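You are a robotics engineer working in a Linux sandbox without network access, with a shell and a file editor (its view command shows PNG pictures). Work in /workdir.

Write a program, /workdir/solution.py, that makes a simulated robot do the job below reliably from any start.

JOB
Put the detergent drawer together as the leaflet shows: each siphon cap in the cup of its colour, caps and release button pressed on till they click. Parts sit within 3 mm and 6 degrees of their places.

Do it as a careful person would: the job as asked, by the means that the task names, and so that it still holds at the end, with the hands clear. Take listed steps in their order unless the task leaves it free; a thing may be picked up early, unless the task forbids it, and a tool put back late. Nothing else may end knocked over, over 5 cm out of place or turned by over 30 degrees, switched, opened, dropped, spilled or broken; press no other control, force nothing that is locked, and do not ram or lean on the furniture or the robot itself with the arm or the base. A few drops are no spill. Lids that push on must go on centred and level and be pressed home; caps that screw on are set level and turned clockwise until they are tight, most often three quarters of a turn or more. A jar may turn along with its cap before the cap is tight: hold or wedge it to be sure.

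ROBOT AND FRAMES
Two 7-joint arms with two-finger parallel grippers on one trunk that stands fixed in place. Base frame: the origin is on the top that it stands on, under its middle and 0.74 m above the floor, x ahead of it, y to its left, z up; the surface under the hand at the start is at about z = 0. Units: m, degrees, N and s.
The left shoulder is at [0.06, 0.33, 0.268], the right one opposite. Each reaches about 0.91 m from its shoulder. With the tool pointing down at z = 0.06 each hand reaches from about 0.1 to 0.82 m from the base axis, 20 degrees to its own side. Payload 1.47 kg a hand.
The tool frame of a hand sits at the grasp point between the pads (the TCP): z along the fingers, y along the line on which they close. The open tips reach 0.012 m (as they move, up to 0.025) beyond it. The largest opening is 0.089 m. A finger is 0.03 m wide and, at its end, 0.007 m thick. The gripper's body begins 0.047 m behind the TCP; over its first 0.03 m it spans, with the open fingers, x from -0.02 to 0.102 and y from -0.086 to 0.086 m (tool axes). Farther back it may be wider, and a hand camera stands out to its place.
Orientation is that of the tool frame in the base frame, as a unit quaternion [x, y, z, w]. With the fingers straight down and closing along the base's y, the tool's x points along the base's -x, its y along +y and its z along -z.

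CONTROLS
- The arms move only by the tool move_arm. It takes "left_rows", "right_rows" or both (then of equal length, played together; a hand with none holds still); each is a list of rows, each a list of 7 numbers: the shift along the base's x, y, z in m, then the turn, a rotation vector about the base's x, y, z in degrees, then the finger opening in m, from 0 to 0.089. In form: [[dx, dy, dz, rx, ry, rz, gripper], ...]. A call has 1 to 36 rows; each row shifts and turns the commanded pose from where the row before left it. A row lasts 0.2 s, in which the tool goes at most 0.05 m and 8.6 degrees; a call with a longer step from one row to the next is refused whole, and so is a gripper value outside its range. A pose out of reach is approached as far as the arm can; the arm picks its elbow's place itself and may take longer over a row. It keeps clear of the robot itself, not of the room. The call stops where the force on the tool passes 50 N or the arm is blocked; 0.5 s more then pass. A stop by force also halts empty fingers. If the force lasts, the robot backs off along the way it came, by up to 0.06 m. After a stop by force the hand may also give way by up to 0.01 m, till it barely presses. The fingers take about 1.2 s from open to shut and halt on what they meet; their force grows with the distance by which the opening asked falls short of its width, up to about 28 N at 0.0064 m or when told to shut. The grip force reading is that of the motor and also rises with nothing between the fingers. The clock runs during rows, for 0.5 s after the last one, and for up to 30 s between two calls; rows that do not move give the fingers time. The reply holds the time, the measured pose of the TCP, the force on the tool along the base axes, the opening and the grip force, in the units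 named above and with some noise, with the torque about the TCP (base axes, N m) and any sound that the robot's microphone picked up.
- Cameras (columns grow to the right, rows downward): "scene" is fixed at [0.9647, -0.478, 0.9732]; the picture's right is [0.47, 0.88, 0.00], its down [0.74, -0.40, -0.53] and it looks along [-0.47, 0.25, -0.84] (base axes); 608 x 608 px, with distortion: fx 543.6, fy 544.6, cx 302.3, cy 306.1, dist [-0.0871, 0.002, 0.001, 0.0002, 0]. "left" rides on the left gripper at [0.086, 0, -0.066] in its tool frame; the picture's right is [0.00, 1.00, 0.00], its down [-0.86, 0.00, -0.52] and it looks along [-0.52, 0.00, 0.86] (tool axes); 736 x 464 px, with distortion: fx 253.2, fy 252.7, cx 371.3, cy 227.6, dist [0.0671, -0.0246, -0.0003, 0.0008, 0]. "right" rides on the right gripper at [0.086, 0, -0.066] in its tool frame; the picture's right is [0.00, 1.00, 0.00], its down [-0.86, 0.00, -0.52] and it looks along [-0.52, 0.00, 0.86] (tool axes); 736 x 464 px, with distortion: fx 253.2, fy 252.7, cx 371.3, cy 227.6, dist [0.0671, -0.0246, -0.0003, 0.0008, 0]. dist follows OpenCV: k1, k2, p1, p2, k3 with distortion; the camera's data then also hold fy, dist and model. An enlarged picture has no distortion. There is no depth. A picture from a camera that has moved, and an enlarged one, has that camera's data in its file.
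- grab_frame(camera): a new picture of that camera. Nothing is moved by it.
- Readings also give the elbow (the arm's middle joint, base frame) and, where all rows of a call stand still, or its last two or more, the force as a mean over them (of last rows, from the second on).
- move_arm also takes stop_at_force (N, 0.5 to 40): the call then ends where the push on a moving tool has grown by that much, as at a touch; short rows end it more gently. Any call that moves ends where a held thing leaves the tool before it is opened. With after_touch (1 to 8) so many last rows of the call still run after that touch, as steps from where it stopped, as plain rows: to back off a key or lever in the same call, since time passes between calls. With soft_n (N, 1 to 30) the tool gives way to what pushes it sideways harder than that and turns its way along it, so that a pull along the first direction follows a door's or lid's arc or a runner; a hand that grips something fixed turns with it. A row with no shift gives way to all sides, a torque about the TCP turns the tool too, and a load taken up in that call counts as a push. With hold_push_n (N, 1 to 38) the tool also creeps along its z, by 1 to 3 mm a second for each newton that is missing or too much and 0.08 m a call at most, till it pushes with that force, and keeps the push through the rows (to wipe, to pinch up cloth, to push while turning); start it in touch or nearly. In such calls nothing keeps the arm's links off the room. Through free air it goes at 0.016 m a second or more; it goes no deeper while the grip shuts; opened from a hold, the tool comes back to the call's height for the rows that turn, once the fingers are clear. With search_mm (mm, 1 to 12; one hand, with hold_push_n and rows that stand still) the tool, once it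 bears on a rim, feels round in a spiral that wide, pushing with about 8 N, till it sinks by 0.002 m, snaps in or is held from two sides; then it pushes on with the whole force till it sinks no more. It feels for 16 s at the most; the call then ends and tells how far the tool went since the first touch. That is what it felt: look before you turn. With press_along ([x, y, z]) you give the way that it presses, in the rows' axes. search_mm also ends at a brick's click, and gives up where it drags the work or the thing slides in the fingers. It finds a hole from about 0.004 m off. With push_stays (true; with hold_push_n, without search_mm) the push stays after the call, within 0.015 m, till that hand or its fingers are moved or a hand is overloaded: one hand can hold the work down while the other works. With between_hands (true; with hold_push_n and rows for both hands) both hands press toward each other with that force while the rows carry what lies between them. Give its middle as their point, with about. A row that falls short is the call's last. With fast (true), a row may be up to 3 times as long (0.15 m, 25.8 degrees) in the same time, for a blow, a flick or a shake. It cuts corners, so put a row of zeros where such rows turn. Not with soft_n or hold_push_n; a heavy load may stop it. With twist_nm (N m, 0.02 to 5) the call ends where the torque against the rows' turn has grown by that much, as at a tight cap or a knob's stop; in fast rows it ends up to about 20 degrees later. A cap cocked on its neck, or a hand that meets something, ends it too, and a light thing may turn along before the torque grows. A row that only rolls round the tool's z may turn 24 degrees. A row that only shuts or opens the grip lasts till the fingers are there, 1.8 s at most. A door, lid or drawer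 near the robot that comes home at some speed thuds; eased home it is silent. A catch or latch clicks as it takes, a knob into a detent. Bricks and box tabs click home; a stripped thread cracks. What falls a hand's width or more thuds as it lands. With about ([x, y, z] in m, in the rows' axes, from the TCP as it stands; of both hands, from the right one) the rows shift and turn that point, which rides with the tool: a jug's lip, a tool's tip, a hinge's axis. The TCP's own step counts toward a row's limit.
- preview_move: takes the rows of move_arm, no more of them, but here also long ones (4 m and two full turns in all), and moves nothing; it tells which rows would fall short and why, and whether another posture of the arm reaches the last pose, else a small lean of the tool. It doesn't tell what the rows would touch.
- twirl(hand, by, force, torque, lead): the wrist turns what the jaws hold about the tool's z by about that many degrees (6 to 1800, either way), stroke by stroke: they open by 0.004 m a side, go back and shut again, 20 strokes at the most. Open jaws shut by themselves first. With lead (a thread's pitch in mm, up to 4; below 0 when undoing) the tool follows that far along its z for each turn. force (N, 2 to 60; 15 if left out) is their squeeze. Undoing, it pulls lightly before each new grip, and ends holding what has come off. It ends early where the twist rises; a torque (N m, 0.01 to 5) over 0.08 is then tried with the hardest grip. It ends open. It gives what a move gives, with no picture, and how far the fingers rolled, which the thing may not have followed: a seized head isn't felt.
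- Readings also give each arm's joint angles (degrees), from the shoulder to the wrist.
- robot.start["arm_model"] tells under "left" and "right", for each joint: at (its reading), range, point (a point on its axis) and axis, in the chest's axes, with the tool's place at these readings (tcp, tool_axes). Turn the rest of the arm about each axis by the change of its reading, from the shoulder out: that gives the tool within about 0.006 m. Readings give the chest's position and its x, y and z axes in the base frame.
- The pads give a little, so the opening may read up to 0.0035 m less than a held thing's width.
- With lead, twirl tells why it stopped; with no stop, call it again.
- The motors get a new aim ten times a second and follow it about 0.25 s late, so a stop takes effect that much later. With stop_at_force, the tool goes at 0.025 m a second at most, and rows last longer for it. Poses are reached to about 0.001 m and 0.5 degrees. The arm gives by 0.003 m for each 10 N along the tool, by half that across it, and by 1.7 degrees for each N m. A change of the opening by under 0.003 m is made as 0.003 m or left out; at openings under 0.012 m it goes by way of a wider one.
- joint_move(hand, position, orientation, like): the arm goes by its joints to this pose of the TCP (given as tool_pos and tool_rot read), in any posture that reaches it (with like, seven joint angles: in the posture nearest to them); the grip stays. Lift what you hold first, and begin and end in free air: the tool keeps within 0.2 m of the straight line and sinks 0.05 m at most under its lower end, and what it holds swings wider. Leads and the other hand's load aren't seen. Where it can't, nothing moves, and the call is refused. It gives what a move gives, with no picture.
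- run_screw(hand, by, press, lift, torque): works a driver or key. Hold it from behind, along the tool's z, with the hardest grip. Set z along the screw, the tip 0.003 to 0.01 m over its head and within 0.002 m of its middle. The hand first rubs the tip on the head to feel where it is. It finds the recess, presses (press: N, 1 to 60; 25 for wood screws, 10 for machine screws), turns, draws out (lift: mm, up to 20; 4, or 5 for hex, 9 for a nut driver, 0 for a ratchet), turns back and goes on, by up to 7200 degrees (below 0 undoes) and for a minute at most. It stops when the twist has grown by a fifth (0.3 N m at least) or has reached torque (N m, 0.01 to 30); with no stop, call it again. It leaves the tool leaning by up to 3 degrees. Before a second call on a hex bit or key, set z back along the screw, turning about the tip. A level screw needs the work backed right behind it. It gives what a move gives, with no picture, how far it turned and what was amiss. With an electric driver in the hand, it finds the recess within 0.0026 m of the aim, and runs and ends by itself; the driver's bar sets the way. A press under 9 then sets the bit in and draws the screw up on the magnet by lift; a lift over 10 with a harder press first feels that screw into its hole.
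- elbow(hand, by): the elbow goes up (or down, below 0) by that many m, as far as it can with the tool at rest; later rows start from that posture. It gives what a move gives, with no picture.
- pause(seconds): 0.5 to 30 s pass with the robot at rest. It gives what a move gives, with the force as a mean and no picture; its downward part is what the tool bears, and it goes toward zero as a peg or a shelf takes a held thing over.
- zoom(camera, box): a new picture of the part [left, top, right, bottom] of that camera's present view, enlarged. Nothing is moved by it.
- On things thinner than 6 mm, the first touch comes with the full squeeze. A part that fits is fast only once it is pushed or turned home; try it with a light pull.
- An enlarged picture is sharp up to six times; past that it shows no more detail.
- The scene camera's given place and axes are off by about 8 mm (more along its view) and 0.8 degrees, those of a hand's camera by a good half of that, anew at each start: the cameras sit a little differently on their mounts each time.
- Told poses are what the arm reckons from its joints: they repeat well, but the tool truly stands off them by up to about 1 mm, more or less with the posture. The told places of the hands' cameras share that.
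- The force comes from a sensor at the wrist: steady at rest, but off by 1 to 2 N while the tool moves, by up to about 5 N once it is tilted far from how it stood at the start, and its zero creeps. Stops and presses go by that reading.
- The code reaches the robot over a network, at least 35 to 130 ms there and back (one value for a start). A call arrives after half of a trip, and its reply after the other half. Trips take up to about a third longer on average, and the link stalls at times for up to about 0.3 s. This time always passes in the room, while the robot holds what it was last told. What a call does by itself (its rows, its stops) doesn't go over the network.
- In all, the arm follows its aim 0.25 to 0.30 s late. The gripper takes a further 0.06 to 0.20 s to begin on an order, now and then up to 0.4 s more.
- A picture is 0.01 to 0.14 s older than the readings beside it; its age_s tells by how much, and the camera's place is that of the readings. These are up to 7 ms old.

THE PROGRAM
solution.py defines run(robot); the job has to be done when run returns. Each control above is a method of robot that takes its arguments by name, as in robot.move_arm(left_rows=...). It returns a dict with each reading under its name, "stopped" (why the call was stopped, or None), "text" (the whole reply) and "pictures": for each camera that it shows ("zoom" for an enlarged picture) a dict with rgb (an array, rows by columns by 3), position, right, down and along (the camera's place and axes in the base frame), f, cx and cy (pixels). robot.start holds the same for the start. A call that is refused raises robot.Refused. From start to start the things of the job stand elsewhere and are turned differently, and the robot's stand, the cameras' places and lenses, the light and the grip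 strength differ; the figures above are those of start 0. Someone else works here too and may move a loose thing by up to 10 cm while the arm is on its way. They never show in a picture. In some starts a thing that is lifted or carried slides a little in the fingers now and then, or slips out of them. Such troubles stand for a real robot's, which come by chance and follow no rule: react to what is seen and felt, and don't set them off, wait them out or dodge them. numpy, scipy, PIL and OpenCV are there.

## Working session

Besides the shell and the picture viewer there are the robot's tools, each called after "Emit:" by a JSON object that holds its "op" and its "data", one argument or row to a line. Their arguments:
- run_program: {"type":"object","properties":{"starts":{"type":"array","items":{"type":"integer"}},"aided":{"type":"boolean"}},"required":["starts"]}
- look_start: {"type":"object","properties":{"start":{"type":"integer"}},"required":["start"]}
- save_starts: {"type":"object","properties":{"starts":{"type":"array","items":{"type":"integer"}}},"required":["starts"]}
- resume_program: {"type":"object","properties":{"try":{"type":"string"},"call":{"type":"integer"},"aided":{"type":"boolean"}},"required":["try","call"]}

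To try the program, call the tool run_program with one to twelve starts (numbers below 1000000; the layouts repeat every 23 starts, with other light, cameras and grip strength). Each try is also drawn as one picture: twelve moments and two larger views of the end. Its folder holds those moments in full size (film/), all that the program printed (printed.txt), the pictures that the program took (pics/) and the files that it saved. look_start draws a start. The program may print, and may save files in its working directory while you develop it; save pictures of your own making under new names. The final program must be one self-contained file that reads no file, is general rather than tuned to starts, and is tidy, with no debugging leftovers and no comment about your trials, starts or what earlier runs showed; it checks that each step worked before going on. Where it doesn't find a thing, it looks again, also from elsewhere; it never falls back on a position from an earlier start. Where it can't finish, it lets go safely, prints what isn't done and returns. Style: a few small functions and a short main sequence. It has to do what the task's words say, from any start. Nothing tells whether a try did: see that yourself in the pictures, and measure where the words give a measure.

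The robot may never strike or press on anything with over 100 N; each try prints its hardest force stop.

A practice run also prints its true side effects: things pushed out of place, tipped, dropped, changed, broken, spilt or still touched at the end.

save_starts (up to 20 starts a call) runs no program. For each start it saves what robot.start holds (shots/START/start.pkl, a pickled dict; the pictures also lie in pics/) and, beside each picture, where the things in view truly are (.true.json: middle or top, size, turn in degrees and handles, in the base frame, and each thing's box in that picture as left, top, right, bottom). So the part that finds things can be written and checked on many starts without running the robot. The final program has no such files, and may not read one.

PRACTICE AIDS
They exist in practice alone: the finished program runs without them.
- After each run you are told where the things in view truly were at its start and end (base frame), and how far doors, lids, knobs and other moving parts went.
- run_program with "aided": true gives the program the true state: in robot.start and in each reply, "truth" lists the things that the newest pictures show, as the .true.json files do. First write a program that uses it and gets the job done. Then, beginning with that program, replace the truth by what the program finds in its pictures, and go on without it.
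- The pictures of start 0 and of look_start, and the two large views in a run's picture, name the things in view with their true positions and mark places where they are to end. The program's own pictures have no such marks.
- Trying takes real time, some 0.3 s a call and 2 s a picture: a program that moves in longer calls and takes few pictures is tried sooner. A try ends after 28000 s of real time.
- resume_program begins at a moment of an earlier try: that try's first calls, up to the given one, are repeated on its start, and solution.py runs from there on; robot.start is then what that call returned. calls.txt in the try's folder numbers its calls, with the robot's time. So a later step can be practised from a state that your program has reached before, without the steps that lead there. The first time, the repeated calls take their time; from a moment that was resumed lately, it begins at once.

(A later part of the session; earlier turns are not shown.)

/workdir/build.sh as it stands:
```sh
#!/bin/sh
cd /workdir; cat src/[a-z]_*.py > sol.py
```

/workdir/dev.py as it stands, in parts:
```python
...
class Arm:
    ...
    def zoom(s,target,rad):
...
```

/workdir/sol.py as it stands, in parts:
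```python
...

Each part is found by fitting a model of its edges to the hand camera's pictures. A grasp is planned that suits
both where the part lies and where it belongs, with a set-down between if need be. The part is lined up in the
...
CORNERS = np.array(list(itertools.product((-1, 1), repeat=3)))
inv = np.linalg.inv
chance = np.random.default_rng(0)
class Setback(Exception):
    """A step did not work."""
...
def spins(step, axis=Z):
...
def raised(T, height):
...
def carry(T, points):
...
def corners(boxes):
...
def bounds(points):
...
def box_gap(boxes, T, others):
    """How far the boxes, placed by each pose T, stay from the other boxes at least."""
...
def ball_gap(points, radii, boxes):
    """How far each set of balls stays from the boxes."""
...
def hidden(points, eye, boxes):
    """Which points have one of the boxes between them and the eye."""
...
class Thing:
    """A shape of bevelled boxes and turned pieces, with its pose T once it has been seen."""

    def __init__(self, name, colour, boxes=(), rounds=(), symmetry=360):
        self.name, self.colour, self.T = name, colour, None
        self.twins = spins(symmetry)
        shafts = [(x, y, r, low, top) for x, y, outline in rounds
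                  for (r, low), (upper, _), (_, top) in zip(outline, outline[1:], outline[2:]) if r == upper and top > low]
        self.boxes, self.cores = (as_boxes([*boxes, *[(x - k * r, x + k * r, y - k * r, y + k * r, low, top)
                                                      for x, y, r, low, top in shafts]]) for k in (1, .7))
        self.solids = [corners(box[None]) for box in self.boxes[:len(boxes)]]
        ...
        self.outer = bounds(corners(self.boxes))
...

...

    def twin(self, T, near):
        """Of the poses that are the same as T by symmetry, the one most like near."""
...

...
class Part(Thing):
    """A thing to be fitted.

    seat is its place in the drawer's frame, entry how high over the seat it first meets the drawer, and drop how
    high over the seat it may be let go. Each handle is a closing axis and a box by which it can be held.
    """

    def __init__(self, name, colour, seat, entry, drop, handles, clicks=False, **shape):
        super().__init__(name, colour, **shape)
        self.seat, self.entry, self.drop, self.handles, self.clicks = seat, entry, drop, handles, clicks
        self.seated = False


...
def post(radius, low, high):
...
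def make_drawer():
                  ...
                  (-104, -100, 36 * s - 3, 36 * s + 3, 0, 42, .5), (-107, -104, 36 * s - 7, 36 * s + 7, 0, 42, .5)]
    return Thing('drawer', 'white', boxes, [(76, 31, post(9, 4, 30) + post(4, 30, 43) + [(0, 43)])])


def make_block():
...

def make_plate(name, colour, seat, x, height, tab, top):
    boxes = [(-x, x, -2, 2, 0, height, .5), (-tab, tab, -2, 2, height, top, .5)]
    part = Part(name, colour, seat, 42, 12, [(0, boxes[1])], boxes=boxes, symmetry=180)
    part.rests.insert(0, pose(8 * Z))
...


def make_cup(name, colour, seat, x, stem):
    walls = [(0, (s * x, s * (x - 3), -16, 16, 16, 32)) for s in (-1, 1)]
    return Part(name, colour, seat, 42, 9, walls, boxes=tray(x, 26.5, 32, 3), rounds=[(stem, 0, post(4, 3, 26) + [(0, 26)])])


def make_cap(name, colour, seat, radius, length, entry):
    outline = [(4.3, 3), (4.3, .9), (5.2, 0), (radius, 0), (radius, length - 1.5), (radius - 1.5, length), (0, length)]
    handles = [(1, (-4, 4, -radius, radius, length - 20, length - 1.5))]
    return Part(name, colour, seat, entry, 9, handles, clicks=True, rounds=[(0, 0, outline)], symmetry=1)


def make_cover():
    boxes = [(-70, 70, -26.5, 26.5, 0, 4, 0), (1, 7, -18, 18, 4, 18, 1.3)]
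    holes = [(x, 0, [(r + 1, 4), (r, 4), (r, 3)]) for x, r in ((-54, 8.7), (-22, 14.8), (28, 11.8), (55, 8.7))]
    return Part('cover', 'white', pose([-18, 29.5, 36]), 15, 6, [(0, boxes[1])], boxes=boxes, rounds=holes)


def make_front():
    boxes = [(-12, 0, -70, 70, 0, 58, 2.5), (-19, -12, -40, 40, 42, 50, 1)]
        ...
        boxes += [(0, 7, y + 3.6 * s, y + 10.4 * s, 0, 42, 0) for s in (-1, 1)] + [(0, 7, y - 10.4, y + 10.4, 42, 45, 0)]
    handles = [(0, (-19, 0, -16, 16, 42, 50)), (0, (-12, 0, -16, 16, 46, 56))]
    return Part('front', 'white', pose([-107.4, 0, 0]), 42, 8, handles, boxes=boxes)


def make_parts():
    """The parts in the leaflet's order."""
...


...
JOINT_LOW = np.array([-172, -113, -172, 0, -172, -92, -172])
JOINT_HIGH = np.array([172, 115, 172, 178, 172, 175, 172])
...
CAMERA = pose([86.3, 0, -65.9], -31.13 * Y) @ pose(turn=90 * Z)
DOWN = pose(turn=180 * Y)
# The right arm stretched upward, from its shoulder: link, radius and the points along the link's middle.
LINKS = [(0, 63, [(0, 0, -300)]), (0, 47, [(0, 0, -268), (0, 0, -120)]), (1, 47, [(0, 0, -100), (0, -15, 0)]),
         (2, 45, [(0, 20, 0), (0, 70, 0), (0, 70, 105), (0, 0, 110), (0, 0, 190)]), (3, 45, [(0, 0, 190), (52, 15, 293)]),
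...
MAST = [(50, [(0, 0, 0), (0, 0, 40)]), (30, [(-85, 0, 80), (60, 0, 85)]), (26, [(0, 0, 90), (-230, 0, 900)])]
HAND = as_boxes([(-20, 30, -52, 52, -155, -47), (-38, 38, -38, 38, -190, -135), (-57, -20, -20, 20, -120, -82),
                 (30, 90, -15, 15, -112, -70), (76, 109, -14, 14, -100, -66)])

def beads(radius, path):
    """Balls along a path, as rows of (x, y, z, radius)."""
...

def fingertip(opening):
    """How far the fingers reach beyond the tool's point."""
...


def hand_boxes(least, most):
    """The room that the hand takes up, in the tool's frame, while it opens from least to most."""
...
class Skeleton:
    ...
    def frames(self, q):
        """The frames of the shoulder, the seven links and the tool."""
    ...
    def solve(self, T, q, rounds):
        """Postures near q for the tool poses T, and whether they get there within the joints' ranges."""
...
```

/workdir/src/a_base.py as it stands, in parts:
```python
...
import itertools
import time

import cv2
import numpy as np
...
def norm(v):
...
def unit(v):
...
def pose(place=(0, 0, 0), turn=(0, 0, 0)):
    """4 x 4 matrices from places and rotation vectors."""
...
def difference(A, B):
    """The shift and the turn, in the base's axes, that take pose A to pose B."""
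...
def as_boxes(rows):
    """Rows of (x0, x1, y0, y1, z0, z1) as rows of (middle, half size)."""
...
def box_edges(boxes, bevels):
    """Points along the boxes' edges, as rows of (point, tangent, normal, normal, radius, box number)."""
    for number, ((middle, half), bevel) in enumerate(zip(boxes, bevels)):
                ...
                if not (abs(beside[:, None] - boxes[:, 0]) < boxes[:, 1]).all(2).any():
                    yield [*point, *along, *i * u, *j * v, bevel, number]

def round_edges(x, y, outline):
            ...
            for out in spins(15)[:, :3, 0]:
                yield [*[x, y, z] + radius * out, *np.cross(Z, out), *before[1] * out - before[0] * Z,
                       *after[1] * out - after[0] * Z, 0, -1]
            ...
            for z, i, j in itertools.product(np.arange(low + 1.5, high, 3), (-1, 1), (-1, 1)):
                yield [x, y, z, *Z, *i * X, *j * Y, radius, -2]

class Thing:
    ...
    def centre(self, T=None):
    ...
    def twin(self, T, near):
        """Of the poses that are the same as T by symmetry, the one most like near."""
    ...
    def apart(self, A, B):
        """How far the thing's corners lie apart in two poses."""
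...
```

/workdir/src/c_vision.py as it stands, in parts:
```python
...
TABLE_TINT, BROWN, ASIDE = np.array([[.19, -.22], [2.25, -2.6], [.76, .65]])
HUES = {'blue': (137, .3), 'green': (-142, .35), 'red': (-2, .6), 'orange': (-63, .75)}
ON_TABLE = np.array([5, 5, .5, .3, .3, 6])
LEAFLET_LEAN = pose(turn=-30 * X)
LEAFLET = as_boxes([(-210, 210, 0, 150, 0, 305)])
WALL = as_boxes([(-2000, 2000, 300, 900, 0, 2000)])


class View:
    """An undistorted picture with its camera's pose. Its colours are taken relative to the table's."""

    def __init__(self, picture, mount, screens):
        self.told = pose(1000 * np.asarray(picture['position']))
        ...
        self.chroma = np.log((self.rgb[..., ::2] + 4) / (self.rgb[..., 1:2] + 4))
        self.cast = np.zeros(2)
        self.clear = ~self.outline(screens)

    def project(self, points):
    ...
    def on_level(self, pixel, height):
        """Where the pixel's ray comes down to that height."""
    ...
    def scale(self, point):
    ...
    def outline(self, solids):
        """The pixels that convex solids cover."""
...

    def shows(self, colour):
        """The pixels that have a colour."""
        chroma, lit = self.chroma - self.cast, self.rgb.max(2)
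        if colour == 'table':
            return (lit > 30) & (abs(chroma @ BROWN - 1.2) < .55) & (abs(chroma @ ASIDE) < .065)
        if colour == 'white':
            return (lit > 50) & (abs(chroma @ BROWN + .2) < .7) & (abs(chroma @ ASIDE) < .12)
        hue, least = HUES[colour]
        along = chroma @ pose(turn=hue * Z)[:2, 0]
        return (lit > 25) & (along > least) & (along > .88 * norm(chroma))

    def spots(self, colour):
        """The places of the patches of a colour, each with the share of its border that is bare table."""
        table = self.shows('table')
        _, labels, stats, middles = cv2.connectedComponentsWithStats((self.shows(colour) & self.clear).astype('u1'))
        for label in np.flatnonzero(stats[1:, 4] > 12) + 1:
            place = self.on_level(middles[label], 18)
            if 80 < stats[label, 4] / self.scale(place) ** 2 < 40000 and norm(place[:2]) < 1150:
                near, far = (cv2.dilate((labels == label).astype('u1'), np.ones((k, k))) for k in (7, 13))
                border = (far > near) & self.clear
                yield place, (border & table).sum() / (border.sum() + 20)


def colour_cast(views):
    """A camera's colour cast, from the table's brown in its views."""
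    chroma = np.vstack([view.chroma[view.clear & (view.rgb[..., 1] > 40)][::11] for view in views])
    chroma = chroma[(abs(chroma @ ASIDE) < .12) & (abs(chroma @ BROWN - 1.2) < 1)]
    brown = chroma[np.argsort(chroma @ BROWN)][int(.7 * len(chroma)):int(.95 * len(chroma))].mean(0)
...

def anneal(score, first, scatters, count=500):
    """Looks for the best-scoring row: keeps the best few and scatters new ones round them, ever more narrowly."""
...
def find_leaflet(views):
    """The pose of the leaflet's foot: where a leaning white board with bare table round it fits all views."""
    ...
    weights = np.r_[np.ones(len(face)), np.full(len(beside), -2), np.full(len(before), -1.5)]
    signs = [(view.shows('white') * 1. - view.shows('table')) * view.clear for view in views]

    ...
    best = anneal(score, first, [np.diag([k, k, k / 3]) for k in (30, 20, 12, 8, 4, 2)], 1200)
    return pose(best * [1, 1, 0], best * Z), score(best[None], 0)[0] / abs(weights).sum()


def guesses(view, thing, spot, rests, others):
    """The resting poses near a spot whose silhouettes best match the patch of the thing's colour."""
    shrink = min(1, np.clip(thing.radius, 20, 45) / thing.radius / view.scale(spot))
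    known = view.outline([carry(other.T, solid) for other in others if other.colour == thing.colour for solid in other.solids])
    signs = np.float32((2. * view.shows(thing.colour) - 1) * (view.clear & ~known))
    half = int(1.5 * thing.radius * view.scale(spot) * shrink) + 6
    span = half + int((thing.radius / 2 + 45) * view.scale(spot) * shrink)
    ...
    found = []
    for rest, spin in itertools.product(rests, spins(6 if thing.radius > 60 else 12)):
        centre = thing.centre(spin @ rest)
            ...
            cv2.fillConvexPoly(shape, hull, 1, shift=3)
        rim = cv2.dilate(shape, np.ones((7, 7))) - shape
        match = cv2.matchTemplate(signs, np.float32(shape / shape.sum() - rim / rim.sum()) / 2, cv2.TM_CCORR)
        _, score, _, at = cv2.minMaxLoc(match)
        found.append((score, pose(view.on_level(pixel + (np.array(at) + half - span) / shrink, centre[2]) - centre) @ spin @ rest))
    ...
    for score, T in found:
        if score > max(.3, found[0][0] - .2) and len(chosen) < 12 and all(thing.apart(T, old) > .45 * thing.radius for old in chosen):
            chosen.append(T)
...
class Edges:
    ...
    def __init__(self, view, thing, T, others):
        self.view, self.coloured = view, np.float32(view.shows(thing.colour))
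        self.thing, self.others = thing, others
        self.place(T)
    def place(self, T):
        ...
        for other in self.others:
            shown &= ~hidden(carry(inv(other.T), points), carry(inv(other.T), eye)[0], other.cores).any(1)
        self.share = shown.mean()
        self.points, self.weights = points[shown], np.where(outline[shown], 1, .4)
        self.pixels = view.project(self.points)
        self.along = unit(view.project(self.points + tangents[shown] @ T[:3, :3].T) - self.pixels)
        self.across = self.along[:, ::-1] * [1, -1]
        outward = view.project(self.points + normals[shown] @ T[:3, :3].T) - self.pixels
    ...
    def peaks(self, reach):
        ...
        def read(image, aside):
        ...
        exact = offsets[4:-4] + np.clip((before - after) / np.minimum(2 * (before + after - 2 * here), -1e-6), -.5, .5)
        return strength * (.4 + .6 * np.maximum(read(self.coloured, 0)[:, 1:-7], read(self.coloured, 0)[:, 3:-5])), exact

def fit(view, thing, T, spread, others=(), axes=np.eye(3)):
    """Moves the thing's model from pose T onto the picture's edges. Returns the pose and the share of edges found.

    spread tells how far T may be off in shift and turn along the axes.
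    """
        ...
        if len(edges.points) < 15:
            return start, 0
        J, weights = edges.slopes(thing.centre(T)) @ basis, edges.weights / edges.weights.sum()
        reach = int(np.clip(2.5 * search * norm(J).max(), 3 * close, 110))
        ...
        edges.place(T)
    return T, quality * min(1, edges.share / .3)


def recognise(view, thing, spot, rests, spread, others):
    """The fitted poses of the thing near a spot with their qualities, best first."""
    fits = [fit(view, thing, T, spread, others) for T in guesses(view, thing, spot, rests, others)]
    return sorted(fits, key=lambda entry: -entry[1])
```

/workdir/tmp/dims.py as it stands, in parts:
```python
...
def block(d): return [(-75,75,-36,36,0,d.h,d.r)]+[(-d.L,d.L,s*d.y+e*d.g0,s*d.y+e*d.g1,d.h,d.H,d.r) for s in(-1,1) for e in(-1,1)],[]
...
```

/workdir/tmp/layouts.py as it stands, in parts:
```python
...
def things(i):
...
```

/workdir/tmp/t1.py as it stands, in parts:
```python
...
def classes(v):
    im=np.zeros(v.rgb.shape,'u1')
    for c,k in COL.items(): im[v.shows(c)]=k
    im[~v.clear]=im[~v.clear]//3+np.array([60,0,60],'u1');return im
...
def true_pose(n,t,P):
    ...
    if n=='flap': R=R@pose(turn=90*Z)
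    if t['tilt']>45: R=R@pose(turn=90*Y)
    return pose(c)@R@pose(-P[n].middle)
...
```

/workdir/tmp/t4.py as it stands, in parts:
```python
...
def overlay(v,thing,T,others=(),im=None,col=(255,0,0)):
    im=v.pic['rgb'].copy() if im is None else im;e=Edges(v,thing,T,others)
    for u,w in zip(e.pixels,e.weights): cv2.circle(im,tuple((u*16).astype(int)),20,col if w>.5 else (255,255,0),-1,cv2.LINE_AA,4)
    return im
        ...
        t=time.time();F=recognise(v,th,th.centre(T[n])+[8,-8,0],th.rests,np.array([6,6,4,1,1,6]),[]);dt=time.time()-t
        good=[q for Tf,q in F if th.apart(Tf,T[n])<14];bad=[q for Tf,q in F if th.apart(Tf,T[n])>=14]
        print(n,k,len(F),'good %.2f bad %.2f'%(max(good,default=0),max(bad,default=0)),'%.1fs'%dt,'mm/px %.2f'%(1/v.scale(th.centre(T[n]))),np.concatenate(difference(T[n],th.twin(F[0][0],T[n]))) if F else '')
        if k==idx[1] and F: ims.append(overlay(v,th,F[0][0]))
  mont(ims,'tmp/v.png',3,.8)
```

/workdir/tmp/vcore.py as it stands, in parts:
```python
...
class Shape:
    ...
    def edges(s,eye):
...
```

View /workdir/tmp/v.png

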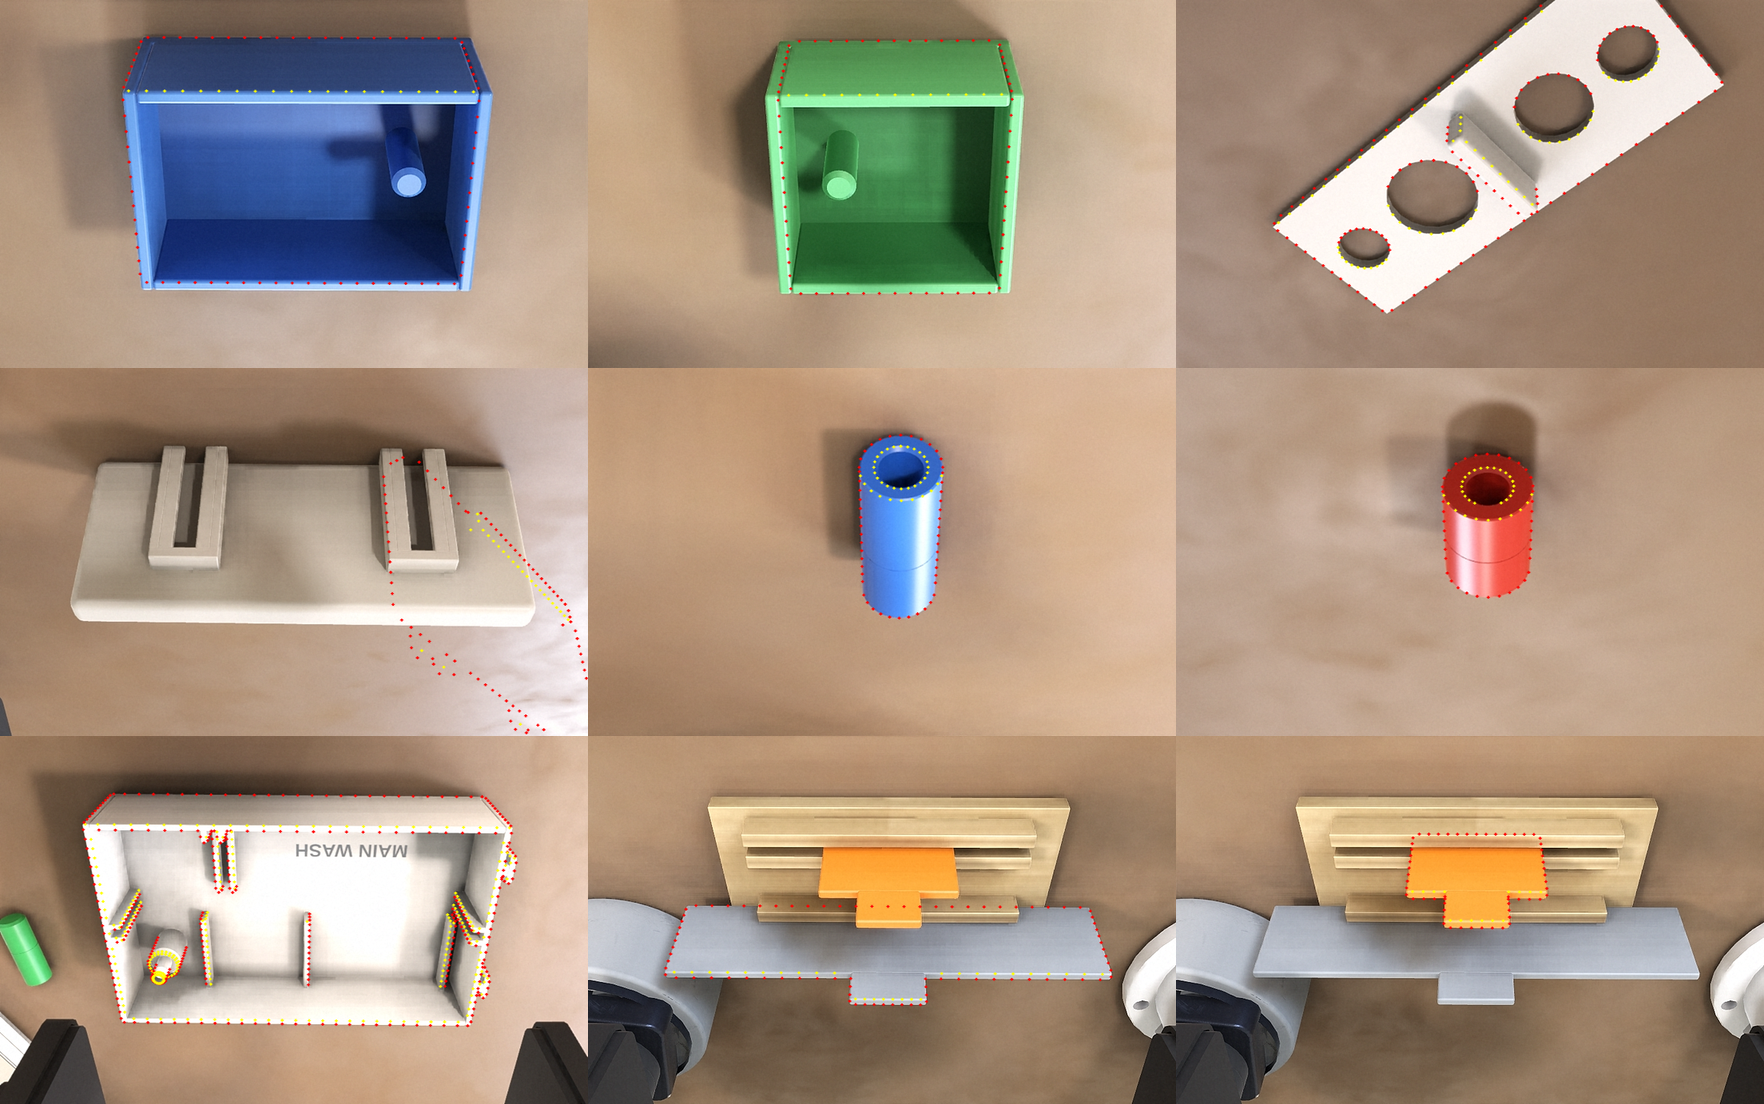

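```bash
cd /workdir; python3 - <<'E'
s=open('src/a_base.py').read()
s=s.replace("as rows of (point, tangent, normal, normal, radius, box number)","as rows of (point, stretch of edge, normal, normal, radius, box number)")
s=s.replace("yield [*point, *along, *i * u","yield [*point, *along * 2 * half / count, *i * u")
s=s.replace("*np.cross(Z, out), *before[1]","*np.cross(Z, out) * radius / 3, *before[1]")
s=s.replace("yield [x, y, z, *Z, *i * X","yield [x, y, z, *3 * Z, *i * X")
open('src/a_base.py','w').write(s)
s=open('src/c_vision.py').read()
old=s[s.index("    def shows(self, colour):"):s.index("def colour_cast")]
s=s.replace(old,'''    def shows(self, colour):
        """How far each pixel has a colour, from 0 to 1."""
        if colour not in self.colours:
            chroma, lit = np.float32(self.chroma - self.cast), self.rgb.max(2)
            if colour == 'table':
                share = (lit > 30) & (abs(chroma @ BROWN - 1.2) < .55) & (abs(chroma @ ASIDE) < .065)
            elif colour == 'white':
                share = np.clip(1.25 - chroma @ BROWN / .7, 0, 1) * ((lit > 50) & (chroma @ BROWN > -.9) & (abs(chroma @ ASIDE) < .12))
            else:
                hue, least = HUES[colour]
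                along = chroma @ pose(turn=hue * Z)[:2, 0]
                share = (lit > 25) & (along > least) & (along > .88 * norm(chroma))
            self.colours[colour] = np.float32(share)
        return self.colours[colour]

    def spots(self, colour):
        """The places of the patches of a colour, each with a vote that grows with the bare table round it."""
        _, labels, stats, middles = cv2.connectedComponentsWithStats(np.uint8((self.shows(colour) > .5) & self.clear))
        for label in np.flatnonzero(stats[1:, 4] > 12) + 1:
            place = self.on_level(middles[label], 18)
            if (700 if colour == 'white' else 80) < stats[label, 4] / self.scale(place) ** 2 < 40000 and norm(place[:2]) < 1150:
                near, far = (cv2.dilate(np.uint8(labels == label), np.ones((k, k))) for k in (7, 13))
                border = (far > near) & self.clear
                yield [*place, .1 + self.shows('table')[border].sum() / (border.sum() + 20)]


''')
s=s.replace("        self.cast = np.zeros(2)\n","        self.cast, self.colours = np.zeros(2), {}\n")
s=s.replace("signs = [(view.shows('white') * 1. - view.shows('table'))","signs = [(view.shows('white') - view.shows('table'))")
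s=s.replace('''    signs = np.float32((2. * view.shows(thing.colour) - 1) * (view.clear & ~known))
''','''    share = view.shows(thing.colour)
    contrast = np.tanh(8 * (share - cv2.blur(share, (int(5 / shrink) * 2 + 1,) * 2)))
    signs = (share - .5 + contrast / 2) * (view.clear & ~known)
''')
s=s.replace('''        rim = cv2.dilate(shape, np.ones((7, 7))) - shape
        match = cv2.matchTemplate(signs, np.float32(shape / shape.sum() - rim / rim.sum()) / 2, cv2.TM_CCORR)
''','''        outer, inner = cv2.dilate(shape, np.ones((7, 7))) - shape, shape - cv2.erode(shape, np.ones((7, 7)))
        match = cv2.matchTemplate(signs, np.float32(shape / shape.sum() + inner / inner.sum() - 2 * outer / outer.sum()) / 4, cv2.TM_CCORR)
''')
s=s.replace("if score > max(.3, found[0][0] - .2)","if score > max(.2, found[0][0] - .15)")
s=s.replace("self.view, self.coloured = view, np.float32(view.shows(thing.colour))\n        self.thing, self.others = thing, others","self.view, self.thing, self.others = view, thing, others")
s=s.replace('''        self.points, self.weights = points[shown], np.where(outline[shown], 1, .4)
        self.pixels = view.project(self.points)
        self.along = unit(view.project(self.points + tangents[shown] @ T[:3, :3].T) - self.pixels)
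''','''        self.points = points[shown]
        self.pixels = view.project(self.points)
        stretch = view.project(self.points + tangents[shown] @ T[:3, :3].T) - self.pixels
        self.along, self.weights = unit(stretch), norm(stretch) * np.where(outline[shown], 1, .5)
''')
s=s.replace('''        return strength * (.4 + .6 * np.maximum(read(self.coloured, 0)[:, 1:-7], read(self.coloured, 0)[:, 3:-5])), exact''',
'''        coloured = np.minimum(1, 2 * read(self.view.shows(self.thing.colour), 0))
        return strength * (.4 + .6 * np.maximum(coloured[:, 1:-7], coloured[:, 3:-5])), exact''')
s=s.replace('''Returns the pose and the share of edges found.

    spread tells how far T may be off in shift and turn along the axes.''','''

    spread tells how far T may be off in shift and turn along the axes. The answer holds the pose, the share of the
    model's edges that was found, and the evidence: the length found, less the length missed.''').replace("edges. \n","edges.\n")
s=s.replace("            return start, 0\n","            return Fit(start, 0, -np.inf)\n")
s=s.replace("    return T, quality * min(1, edges.share / .3)","    return Fit(T, quality * min(1, edges.share / .3), (2 * quality - 1) * edges.weights.sum() / view.scale(about))")
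s=s.replace("key=lambda entry: -entry[1])","key=lambda found: -found.evidence)")
s=s.replace("WALL = as_boxes([(-2000, 2000, 300, 900, 0, 2000)])\n","WALL = as_boxes([(-2000, 2000, 300, 900, 0, 2000)])\nFit = namedtuple('Fit', 'T quality evidence')\n")
open('src/c_vision.py','w').write(s)
s=open('src/a_base.py').read()
s=s.replace("import time\n","import time\nfrom collections import namedtuple\n")
open('src/a_base.py','w').write(s)
s=open('tmp/t1.py').read()
s=s.replace("R=R@pose(turn=90*Y)","R=R@pose(turn=180*Z)@pose(turn=90*Y)").replace("im[v.shows(c)]","im[v.shows(c)>.5]")
open('tmp/t1.py','w').write(s)
s=open('tmp/t4.py').read()
s=s.replace("good=[q for Tf,q in F if th.apart(Tf,T[n])<14];bad=[q for Tf,q in F if th.apart(Tf,T[n])>=14]","good=[(e,q) for Tf,q,e in F if th.apart(Tf,T[n])<16];bad=[(e,q) for Tf,q,e in F if th.apart(Tf,T[n])>=16]")
s=s.replace("'good %.2f bad %.2f'%(max(good,default=0),max(bad,default=0))","'good %.0f %.2f bad %.0f %.2f'%(*max(good,default=(0,0)),*max(bad,default=(0,0)))")
s=s.replace(",'mm/px %.2f'%(1/v.scale(th.centre(T[n]))),np.concatenate(difference(T[n],th.twin(F[0][0],T[n]))) if F else '')",")")
s=s.replace("col if w>.5 else (255,255,0)","col").replace("if k==idx[1] and F","if (not good or bad and max(bad)>max(good) or max(good)[1]<.7) and F").replace("print(n,k,","print(end='\\n' if k==idx[0] else ' | ');print(*[n]*(k==idx[0]),k,").replace("'%.1fs'%dt)","end='')")
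open('tmp/t4.py','w').write(s)
E
./build.sh; python3 tmp/t4.py
```

```text
blue cup 0 4 good 406 0.99 bad 333 0.91 | 1 4 good 498 0.96 bad 399 0.87 | 2 4 good 536 0.99 bad 434 0.89 | 3 4 good 399 0.98 bad 317 0.88 | 4 4 good 514 0.97 bad 435 0.90 | 5 8 good 516 0.97 bad 409 0.88
green cup 6 12 good 310 0.98 bad 241 0.88 | 7 12 good 415 0.97 bad 334 0.88 | 8 8 good 417 0.93 bad 255 0.77 | 9 8 good 465 0.98 bad 383 0.89 | 10 12 good 405 0.99 bad 312 0.88 | 11 12 good 461 0.98 bad 391 0.91
cover 12 6 good 681 0.99 bad 225 0.66 | 13 3 good 620 0.98 bad 165 0.63 | 14 4 good 429 0.94 bad 127 0.63 | 15 6 good 622 0.98 bad 101 0.58 | 16 4 good 671 0.98 bad 228 0.66
front 17 5 good 381 0.83 bad 251 0.74 | 18 8 good 558 0.95 bad 278 0.71 | 19 4 good 326 0.77 bad 146 0.63 | 20 6 good 363 0.91 bad 87 0.59 | 21 4 good 311 0.82 bad 162 0.65 | 22 4 good 310 0.81 bad 79 0.57
blue cap 23 4 good 131 0.97 bad 110 0.87 | 24 2 good 99 0.87 bad 77 0.77 | 25 2 good 115 0.95 bad 103 0.87
button 26 2 good 85 0.88 bad 82 0.87 | 27 4 good 109 0.95 bad 74 0.80 | 28 4 good 103 0.92 bad 93 0.87 | 29 2 good 105 0.97 bad 74 0.83
drawer 30 2 good 1225 0.87 bad 477 0.65 | 31 2 good 1300 0.84 bad 596 0.66 | 32 2 good 1462 0.90 bad 524 0.64 | 33 2 good 1198 0.89 bad 457 0.64 | 34 2 good 1396 0.87 bad 560 0.65 | 35 2 good 1425 0.86 bad 671 0.68 | 36 2 good 1098 0.89 bad 369 0.65
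divider 37 1 good 426 0.89 bad 0 0.00 | 38 5 good 315 0.78 bad 49 0.54 | 39 2 good 504 0.97 bad -22 0.48 | 40 1 good 260 0.91 bad 0 0.00 | 41 1 good 433 0.90 bad 0 0.00
flap 37 1 good 100 0.76 bad 0 0.00 | 38 12 good 99 0.72 bad -33 0.43 | 39 6 good 41 0.59 bad -66 0.37 | 40 2 good 67 0.71 bad 14 0.54 | 41 1 good 97 0.73 bad 0 0.00
```

```bash
cd /workdir; python3 - <<'E'
s=open('src/b_robot.py').read()
s=s.replace("(30, 90, -15, 15, -112, -70), (76, 109, -14, 14, -100, -66)])","(30, 92, -15, 15, -112, -66), (92, 109, -15, 15, -100, -82)])")
s+='''

class Arm(Skeleton):
    """One arm of the robot. T is its tool's pose; load is the part in its fingers, and grip that part's pose there."""

    def __init__(self, robot, side):
        super().__init__(side)
        self.robot, self.side = robot, side
        self.bias, self.mount, self.cast = np.zeros(3), np.eye(4), np.zeros(2)
        self.opening, self.load, self.grip = 89, None, None
        self.other, self.room = None, []
        self.read(robot.start)

    def read(self, reply):
        self.told = 1000 * np.array(reply[f'{self.side}_tool_pos'])
        self.T = pose(self.told + self.bias, np.degrees(Rotation.from_quat(reply[f'{self.side}_tool_rot']).as_rotvec()))
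        self.q = np.array(reply[f'{self.side}_joint angles'])
        self.width = 1000 * reply[f'{self.side}_gripper_width']
        self.stopped, self.text = reply.get('stopped'), reply.get('text', '')
        if self.load:
            self.load.T = self.T @ self.grip

    def rows(self, shift, turn, count):
        return {f'{self.side}_rows': [[*map(float, shift / count / 1000), *map(float, turn / count), float(self.opening) / 1000]] * count}

    def move(self, target, speed=150, **options):
        """Moves the tool straight to a pose, at a speed in mm a second. Tells whether it went without a stop."""
        shift, turn = difference(self.T, target)
        count = int(max(norm(shift) / speed * 5, norm(turn) / 7)) + 1
        calls = (count + 35) // 36
        for _ in range(calls):
            self.read(self.robot.move_arm(**self.rows(shift / calls, turn / calls, -(-count // calls)), **options))
            if self.stopped:
                break
        return not self.stopped

    def open_to(self, opening):
        self.opening = min(89, opening)
        self.move(self.T)

    def boxes(self):
        """The room that the hand and its load take up."""
        hand = hand_boxes(self.width, self.width)
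        return np.vstack([hand, bounds(carry(self.grip, corners(self.load.outer)))]) if self.load else hand

    def solids(self, margin):
        """The arm as convex solids, to be left out of pictures."""
        ball = 1.2 * unit(np.vstack([CORNERS, np.eye(3), -np.eye(3)]))
        hand = hand_boxes(self.width, self.width) + [0 * Z, [margin] * 3]
        return [middle + (radius + 6) * ball for *middle, radius in [*self.own_balls(), *MAST_BALLS]] + \\
               [carry(self.T, corners(box[None])) for box in hand]

    def own_balls(self):
        return np.c_[self.balls(self.frames(self.q))[0], self.radii]

    def fixed_balls(self):
        """The mast and the other arm."""
        hand = np.c_[carry(self.other.T, np.array([[0, 0, -30], [40, 0, -100]])), [95, 80]]
        return np.vstack([MAST_BALLS, self.other.own_balls(), hand])

    def clearance(self, q, boxes):
        """By how much the arm and the hand's boxes keep more than their safe distance from all but the loose things."""
        F, fixed = self.frames(q), self.fixed_balls()
        tool, balls, radii, link = F[:, 8], self.balls(F), self.radii, self.link
        moving = balls[:, link > 1], radii[link > 1]

        def between(these, their_radii, those, those_radii):
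            squares = (these ** 2).sum(-1)[..., None] + (those ** 2).sum(-1)[..., None, :] - 2 * these @ those.swapaxes(-1, -2)
            return (np.sqrt(abs(squares)) - their_radii[:, None] - those_radii).min((1, 2))

        near_hand = np.concatenate([balls[:, link < 4], np.broadcast_to(fixed[:, :3], (len(F), len(fixed), 3))], 1)
        gaps = [between(*moving, fixed[:, :3], fixed[:, 3]) - 15,
                between(balls[:, link > 4], radii[link > 4], balls[:, link < 3], radii[link < 3]) - 8,
                ball_gap(carry(inv(tool), near_hand), np.r_[radii[link < 4], fixed[:, 3]], boxes) - 5,
                (moving[0][..., 2] - moving[1]).min(1) - 70]
        for T, solid in self.room:
            gaps += [ball_gap(carry(inv(T), moving[0]), moving[1], solid) - 20, box_gap(boxes, inv(T) @ tool, solid) - 6]
        return np.min(gaps, 0)

    def reach(self, T, boxes, rise=0):
        """For each tool pose the best posture, rise above it, from which the tool can come straight down; and its cost."""
        rise = rise + np.zeros(len(T))
        tops, reached = self.postures(raised(T, rise), self.q)
        each = len(tops) // len(T)
        cost = np.where(reached, abs(tops - self.q).max(1) / 250 + (abs(tops[:, 2]) / 120) ** 2, np.inf)
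        q = tops.copy()
        for share in (1, .5, 0) if rise.any() else (1,):
            live = np.flatnonzero(np.isfinite(cost))
            if len(live):
                q[live], reached = self.solve(raised(T, rise * share)[live // each], q[live], 1 if share == 1 else 4)
                slack = np.minimum(q[live] - JOINT_LOW, JOINT_HIGH - q[live]).min(1)
                slack = np.minimum(slack, abs(q[live, 5]) - 10)
                gap = self.clearance(q[live], boxes)
                cost[live] += np.where(reached & (slack > 2) & (gap > 0), .4 * np.exp(-slack / 8) + .5 * np.exp(-abs(gap) / 8), np.inf)
        best = cost.reshape(-1, each).argmin(1) + each * np.arange(len(T))
        return tops[best], cost[best]

    def passable(self, starts, ends, steps):
        """Which straight ways through the joints keep clear of everything."""
        boxes = self.boxes()
        shares = np.linspace(0, 1, steps + 2)[1:-1, None, None]
        q = (starts + shares * (ends - starts)).reshape(-1, 7)
        lowest = carry(self.frames(q)[:, 8], corners(boxes))[..., 2].min(1)
        return ((self.clearance(q, boxes) > -3) & (lowest > HEADROOM - 12)).reshape(steps, -1).all(0)

    def route(self, goal):
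        """Postures that lead to the goal round all obstacles."""
        if self.passable(self.q, goal[None], 40)[0]:
            return [goal]
        for spread in (12, 20, 30, 30, 45, 45, 60, 60):
            ways = np.repeat([[self.q, goal]], 60, 0) + chance.normal(size=(60, 1, 7)) * spread
            ways[:30] = ways[:30].mean(1, keepdims=True)
            ways = np.clip(ways, JOINT_LOW + 5, JOINT_HIGH - 5)
            ways = np.concatenate([np.tile(self.q, (60, 1, 1)), ways, np.tile(goal, (60, 1, 1))], 1)
            for steps, leg in itertools.product((3, 25), range(3)):
                ways = ways[self.passable(ways[:, leg], ways[:, leg + 1], steps)] if len(ways) else ways
            if len(ways):
                return list(ways[abs(np.diff(ways, axis=1)).max(2).sum(1).argmin(), 1:])
        raise Setback('no way there')

    def swing(self, goal):
        """Goes straight through the joints to a posture, in stretches that keep near the tool's straight line."""
        if abs(goal - self.q).max() < 1.5:
            return
        tools = self.frames(np.linspace(self.q, goal, 9))[:, 8]
        places = tools[:, :3, 3]
        if norm(places - np.linspace(places[0], places[-1], 9)).max() > 130 or places[:, 2].min() < places[[0, -1], 2].min() - 30:
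            self.swing((self.q + goal) / 2)
            return self.swing(goal)
        try:
            self.read(self.robot.joint_move(hand=self.side, position=((places[-1] - self.bias) / 1000).tolist(), like=goal.tolist(),
                                            orientation=Rotation.from_matrix(tools[-1, :3, :3]).as_quat().tolist()))
        except self.robot.Refused as refusal:
            raise Setback(refusal) from None
        if self.stopped:
            raise Setback(self.stopped)

    def rise(self):
        """Lifts the hand and its load straight up over all loose things."""
        lowest = carry(self.T, corners(self.boxes()))[:, 2].min()
        if lowest < HEADROOM - 4 and not self.move(raised(self.T, HEADROOM - lowest), 100):
            raise Setback(self.stopped)

    def travel(self, goal):
        """Goes to a posture."""
        self.rise()
        for q in self.route(goal):
            self.swing(q)
        time.sleep(.3)
'''
s=s.replace('''def fingertip(opening):''','''MAST_BALLS = np.array([ball for radius, path in MAST for ball in beads(radius, path)])


def fingertip(opening):''').replace("DOWN = pose(turn=180 * Y)\n","DOWN = pose(turn=180 * Y)\nHEADROOM = 90\n")
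open('src/b_robot.py','w').write(s)
s=open('src/a_base.py').read()
s=s.replace('''        self.name, self.colour, self.T = name, colour, None
''','''        self.name, self.colour = name, colour
        self.T, self.known, self.riders = None, False, []
''').replace('"""A shape of bevelled boxes and turned pieces, with its pose T once it has been seen."""','"""A shape of bevelled boxes and turned pieces. T is its pose when last seen; its riders move with it."""')
s=s.replace('''    def twin(self, T, near):''','''    def seen_at(self, T):
        for rider in self.riders:
            rider.T = self.twin(T, self.T) @ inv(self.T) @ rider.T
        self.T, self.known = self.twin(T, self.T) if self.riders else T, True

    def twin(self, T, near):''')
s=s.replace('''    seat is its place in the drawer's frame, entry how high over the seat it first meets the drawer, and drop how
    high over the seat it may be let go. Each handle is a closing axis and a box by which it can be held.
    """

    def __init__(self, name, colour, seat, entry, drop, handles, clicks=False, **shape):
        super().__init__(name, colour, **shape)
        self.seat, self.entry, self.drop, self.handles, self.clicks = seat, entry, drop, handles, clicks
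        self.seated = False
''','''    seat is its place in the frame of its host, entry how high over the seat it first meets the host, and drop how
    high over the seat it may be let go. Each handle is a closing axis and a box by which it can be held.
    """

    def __init__(self, name, colour, host, seat, entry, drop, handles, clicks=False, **shape):
        super().__init__(name, colour, **shape)
        self.host, self.seat, self.entry, self.drop, self.handles, self.clicks = host, seat, entry, drop, handles, clicks
        self.stands = list(self.rests)

    def home(self):
        return self.host.T @ self.seat
''')
s=s.replace("def make_plate(name, colour, seat,","def make_plate(name, colour, drawer, seat,").replace("Part(name, colour, seat, 42, 12","Part(name, colour, drawer, seat, 42, 12")
s=s.replace("def make_cup(name, colour, seat,","def make_cup(name, colour, drawer, seat,").replace("Part(name, colour, seat, 42, 9","Part(name, colour, drawer, seat, 42, 9")
s=s.replace("def make_cap(name, colour, seat,","def make_cap(name, colour, host, seat,").replace("Part(name, colour, seat, entry,","Part(name, colour, host, seat, entry,")
s=s.replace("def make_cover():","def make_cover(drawer):").replace("Part('cover', 'white', pose","Part('cover', 'white', drawer, pose")
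s=s.replace("def make_front():","def make_front(drawer):").replace("Part('front', 'white', pose","Part('front', 'white', drawer, pose")
s=s.replace("    handles = [(0, (-19, 0, -16, 16, 42, 50)), (0, (-12, 0, -16, 16, 46, 56))]\n","    handles = [(0, (-19, 0, -16, 16, 42, 50))] + [(0, (-12, 0, y - 16, y + 16, 40, 56)) for y in (-52, 0, 52)]\n")
s=s[:s.index("def make_parts():")]+'''def make_parts(drawer):
    """The parts in the leaflet's order."""
    blue = make_cup('blue cup', 'blue', drawer, pose([-48, 29.5, 4]), 40, -24)
    green = make_cup('green cup', 'green', drawer, pose([24, 29.5, 4]), 28, 13)
    return [make_plate('divider', 'white', drawer, pose([0, 0, 4]), 96.5, 42, 16, 56),
            make_plate('flap', 'orange', drawer, pose([40, -29.5, 4], 90 * Z), 27, 38, 12, 54),
            blue, green,
            make_cap('blue cap', 'blue', blue, pose([-24, 0, 3]), 8, 44, 23),
            make_cap('green cap', 'green', green, pose([13, 0, 3]), 8, 44, 23),
            make_cover(drawer),
            make_cap('button', 'red', drawer, pose([76, 31, 30]), 9, 26, 13),
            make_front(drawer)]
'''
s=s.replace("    return Thing('drawer', 'white', boxes, [(76, 31, post(9, 4, 30) + post(4, 30, 43) + [(0, 43)])])\n","    drawer = Thing('drawer', 'white', boxes, [(76, 31, post(9, 4, 30) + post(4, 30, 43) + [(0, 43)])])\n    del drawer.rests[1:]\n    return drawer\n")
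open('src/a_base.py','w').write(s)
s=open('src/c_vision.py').read()
s=s.replace('''            shown &= ~hidden(carry(inv(other.T), points), carry(inv(other.T), eye)[0], other.cores).any(1)
''','''            back = inv(T @ inv(self.thing.T) @ other.T if other in self.thing.riders else other.T)
            shown &= ~hidden(carry(back, points), carry(back, eye)[0], other.cores).any(1)
''')
s=s.replace("for other in others if other.colour == thing.colour for solid in other.solids])","for other in others for solid in other.solids\n                          if other.colour == thing.colour and other not in thing.riders])")
s=s.replace("def guesses(view, thing, spot, rests, others):","def guesses(view, thing, spot, others):").replace("itertools.product(rests, spins","itertools.product(thing.rests, spins")
s=s.replace("def recognise(view, thing, spot, rests, spread, others):","def recognise(view, thing, spot, spread, others):").replace("guesses(view, thing, spot, rests, others)]","guesses(view, thing, spot, others)]")
s=s.replace('''def anneal(score''','''def likely_spots(views, colour):
    """The places where the views show patches of a colour, with their votes, the likeliest first."""
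    spots = np.array([spot for view in views for spot in view.spots(colour)]).reshape(-1, 4)
    while len(spots):
        near = norm(spots[:, None, :2] - spots[:, :2]) < 40
        group = near[(near @ spots[:, 3]).argmax()]
        yield np.average(spots[group, :3], 0, spots[group, 3]), spots[group, 3].sum()
        spots = spots[~group]


def anneal(score''')
open('src/c_vision.py','w').write(s)
E
cat > src/d_scene.py <<'E'


# ---------------------------------------------------------------- knowing where things are

class Bench:
    """The table with its things, the arm that works there, and the ways of looking at them."""

    def __init__(self, robot):
        self.robot = robot
        self.arm, self.idle = Arm(robot, 'left'), Arm(robot, 'right')
        self.arm.other, self.idle.other = self.idle, self.arm
        self.drawer, self.block = make_drawer(), make_block()
        self.parts = make_parts(self.drawer)
        self.things = [self.drawer, self.block, *self.parts]
        self.leaflet, self.top, self.overview = None, None, []
        self.spread = np.array([8, 8, 5, 1, 1, 6])

    def others(self, thing):
        return [other for other in self.things if other.known and other is not thing]

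    def leaflet_solids(self):
        if self.leaflet is None:
            return []
        return [carry(self.leaflet, np.array([(x, y, z) for x in (-218, 218) for y, z in ((-6, 0), (150, 275), (215, 0))]))]

    def view(self, points=None, arm=None):
        """A hand camera's picture, enlarged to just hold the points."""
        arm = arm or self.arm
        lens = self.robot.start['pictures'][arm.side]
        size = np.array(lens['rgb'].shape[1::-1])
        middle, half = size / 2, size / 2
        if points is not None:
            local = carry(inv(arm.T @ CAMERA @ arm.mount), points)
            pixels = np.clip(1.02 * lens['f'] * local[:, :2] / np.maximum(local[:, 2:], 5) + [lens['cx'], lens['cy']], 0, size)
            half = size / 2 * np.clip(((np.ptp(pixels, axis=0) + 12) / size).max(), 1 / 6, 1)
            middle = np.clip((pixels.min(0) + pixels.max(0)) / 2, half, size - half)
        box = np.clip([middle - half, middle + half], 0, size).ravel().tolist()
        view = View(self.robot.zoom(camera=arm.side, box=box)['pictures']['zoom'], arm.mount, arm.cast)
        arm.T = view.told @ inv(CAMERA)
        arm.bias = arm.T[:3, 3] - arm.told
        if arm.load:
            arm.load.T = arm.T @ arm.grip
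        view.leave_out(arm.solids(.7)[:-3] + arm.other.solids(6) + self.leaflet_solids())
        return view

    def view_of(self, *things, margin=6):
        return self.view(np.vstack([carry(thing.T, corners(thing.outer + [0 * Z, [margin] * 3])) for thing in things]))

    def scene_view(self):
        size = self.robot.start['pictures']['scene']['rgb'].shape[1::-1]
        view = View(self.robot.zoom(camera='scene', box=[0, 0, *size])['pictures']['zoom'], np.eye(4), 0)
        view.leave_out(self.arm.solids(12) + self.idle.solids(12) + self.leaflet_solids())
        view.cast = colour_cast([view])
        return view

    def in_sight(self, tools, postures, spot):
        """Whether the camera, at each tool pose, has a free line to the spot."""
        arm, eyes = self.arm, (tools @ CAMERA)[:, :3, 3]
        line = spot + np.linspace(.1, .8, 8)[:, None] * (eyes - spot)[:, None]
        fixed, own = arm.fixed_balls(), arm.balls(arm.frames(postures))[:, arm.link < 4]
        gaps = [(norm(line[:, :, None] - fixed[:, :3]) - fixed[:, 3]).min((1, 2)),
                (norm(line[:, :, None] - own[:, None]) - arm.radii[arm.link < 4]).min((1, 2)),
                *[ball_gap(carry(inv(T), line), 0, solid) for T, solid in arm.room]]
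        return np.min(gaps, 0) > 20

    def has_view(self, spot):
        arm = self.arm
        x, y, depth = carry(inv(arm.T @ CAMERA), spot)[0]
        ray = (arm.T @ CAMERA)[:3, 3] - spot
        return (abs(x) < .9 * depth and -.65 * depth < y < .1 * depth and norm(ray) < 520 and ray[2] > .7 * norm(ray)
                and self.in_sight(arm.T[None], arm.q, spot)[0])

    def face(self, spot, distance, heading=None):
        """Points the hand at a spot from above; with a heading, so that the camera stands about on that side."""
        leans = np.vstack([pose()[None], *[spins(60) @ pose(turn=lean * X) @ inv(spins(60)) for lean in (20, 40)]])
        tools = (pose(spot) @ leans[:, None] @ spins(45) @ DOWN @ pose(-distance * Z)).reshape(-1, 4, 4)
        postures, cost = self.arm.reach(tools, self.arm.boxes())
        side = unit((tools @ CAMERA)[:, :2, 3] - spot[:2])
        cost += 4 * (1 + tools[:, 2, 2]) + np.where(self.in_sight(tools, postures, spot), 0, 5)
        if heading is not None:
            cost -= 1.5 * (side - tools[:, :2, 0] * -1) @ pose(turn=heading * Z)[:2, 0]
        cost[carry(tools, corners(self.arm.boxes()))[..., 2].min(1) < HEADROOM] = np.inf
        if np.isinf(cost.min()):
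            raise Setback('no view of that place')
        self.arm.travel(postures[cost.argmin()])

    def heading(self):
        return np.degrees(np.arctan2(self.arm.T[1, 0], self.arm.T[0, 0]))

    def survey(self):
        """Looks all round with both hands raised, and finds the leaflet and the side on which the work lies."""
        arms = self.arm, self.idle
        turns = [-115 * np.sign(arm.q[6]) * arm.signs[6] * Z * -1 for arm in arms]
        views = {arm: [] for arm in arms}
        for step in range(3):
            rows = {}
            for arm, turn in zip(arms, turns):
                rows.update(arm.rows(0 * Z, turn, 5) if step else arm.rows((450 - arm.T[2, 3]) * Z, 0 * Z, 5))
            reply = self.robot.move_arm(**rows)
            for arm in arms:
                arm.read(reply)
            for arm in arms:
                views[arm].append(self.view(arm=arm))
        for arm in arms:
            arm.cast = colour_cast(views[arm])
            for view in views[arm]:
                view.cast = arm.cast
        self.overview = [self.scene_view(), *views[self.arm], *views[self.idle]]
        self.place_leaflet(self.overview)
        spots = [(*spot, vote) for colour in HUES for spot, vote in likely_spots(self.overview, colour)]
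        if sum(y * vote for _, y, _, vote in spots) < 0:
            self.arm, self.idle = self.idle, self.arm
        self.park(np.array(spots))
        return views[self.arm]

    def place_leaflet(self, views):
        self.leaflet = find_leaflet(views)
        self.arm.room = self.idle.room = [(self.leaflet @ LEAFLET_LEAN, LEAFLET), (self.leaflet, WALL)]
        for view in self.overview:
            view.leave_out(self.leaflet_solids())

    def park(self, spots):
        """Draws the idle arm in over its own foot, turned away from the work."""
        idle = self.idle
        tools = pose(idle.base) @ spins(20) @ pose([230, 0, 380]) @ pose(turn=(180 * Z)) @ DOWN
        postures, cost = idle.reach(tools, idle.boxes() + [0 * Z, [30, 30, 30]])
        cost -= np.average(norm(tools[:, None, :2, 3] - spots[:, :2]), 1, spots[:, 3]) / 60
        idle.travel(postures[cost.argmin()])

    def calibrate(self):
        """Finds how the camera truly sits on the hand, from the drawer as it shows from four sides."""
        drawer, arm, start = self.drawer, self.arm, self.heading()
        marks, sightings = corners(drawer.outer), []
        for heading in start + np.arange(1, 5) * 90:
            self.face(drawer.centre(), 170, heading)
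            view = self.view_of(drawer, margin=18)
            found = fit(view, drawer, drawer.T, np.array([8, 8, 6, 2, 2, 3]))
            if found.quality < .7:
                drawer.known = False
                raise Setback('the drawer is not where it was')
            sightings.append((view.told, carry(inv(view.T) @ found.T, marks)))

        def errors(x):
            placed = carry(pose(x[6:9], x[9] * Z), marks)
            return np.concatenate([*[(carry(told @ pose(x[:3], x[3:6]), seen) - placed).ravel() for told, seen in sightings],
                                   x[:3] / 10, x[3:6], x[8:9] * 3])

        x = least_squares(errors, [0] * 6 + [*drawer.T[:2, 3], 0, np.degrees(np.arctan2(drawer.T[1, 0], drawer.T[0, 0]))]).x
        drawer.known = abs(errors(x)[:-7]).max() < 3
        if not drawer.known:
            raise Setback('the views of the drawer disagree')
        arm.mount, self.spread = pose(x[:3], x[3:6]), ON_TABLE
        drawer.seen_at(pose(x[6:9], x[9] * Z))

    def identify(self, things, spot):
        """Tries which of the things lies at a spot, and how. Returns that thing, if any, and whether its pose is beyond doubt."""
        reach = max(thing.radius for thing in things) + 15
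        view = self.view(spot + CORNERS * [reach, reach, 15] * .8)
        fits = [(found, thing) for thing in things for found in recognise(view, thing, spot, self.spread, self.others(thing))]
        best, thing = max(fits, key=lambda entry: entry[0].evidence, default=(None, None))
        if best is None or best.quality < .62:
            return None, False
        thing.seen_at(best.T)
        rivals = [found.evidence for found, other in fits if other is not thing or thing.apart(found.T, best.T) > thing.radius / 3]
        return thing, best.evidence > max(rivals, default=0) + 10

    def explained(self, spot, colour):
        """Whether a patch of colour belongs to a known thing or lies behind the leaflet."""
        return carry(inv(self.leaflet), spot)[0, 1] > 260 or any(
            ball_gap(carry(inv(thing.T), spot), 0, thing.outer) < 20 for thing in self.others(None) if thing.colour == colour)

    def find(self, things):
        """Finds those of the things that are not known: at their last places, by the overview, then by looking round."""
        for lap in range(6):
            for colour in dict.fromkeys(thing.colour for thing in things):
                last = [thing.centre() * [1, 1, 0] + 18 * Z for thing in things if thing.colour == colour and thing.T is not None and not lap]
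                spots = [spot for spot, _ in likely_spots(self.overview, colour) if not self.explained(spot, colour)]
                for spot in (last + spots)[:5 + 2 * lap]:
                    missing = [thing for thing in things if thing.colour == colour and not thing.known]
                    if missing and not self.explained(spot, colour):
                        try:
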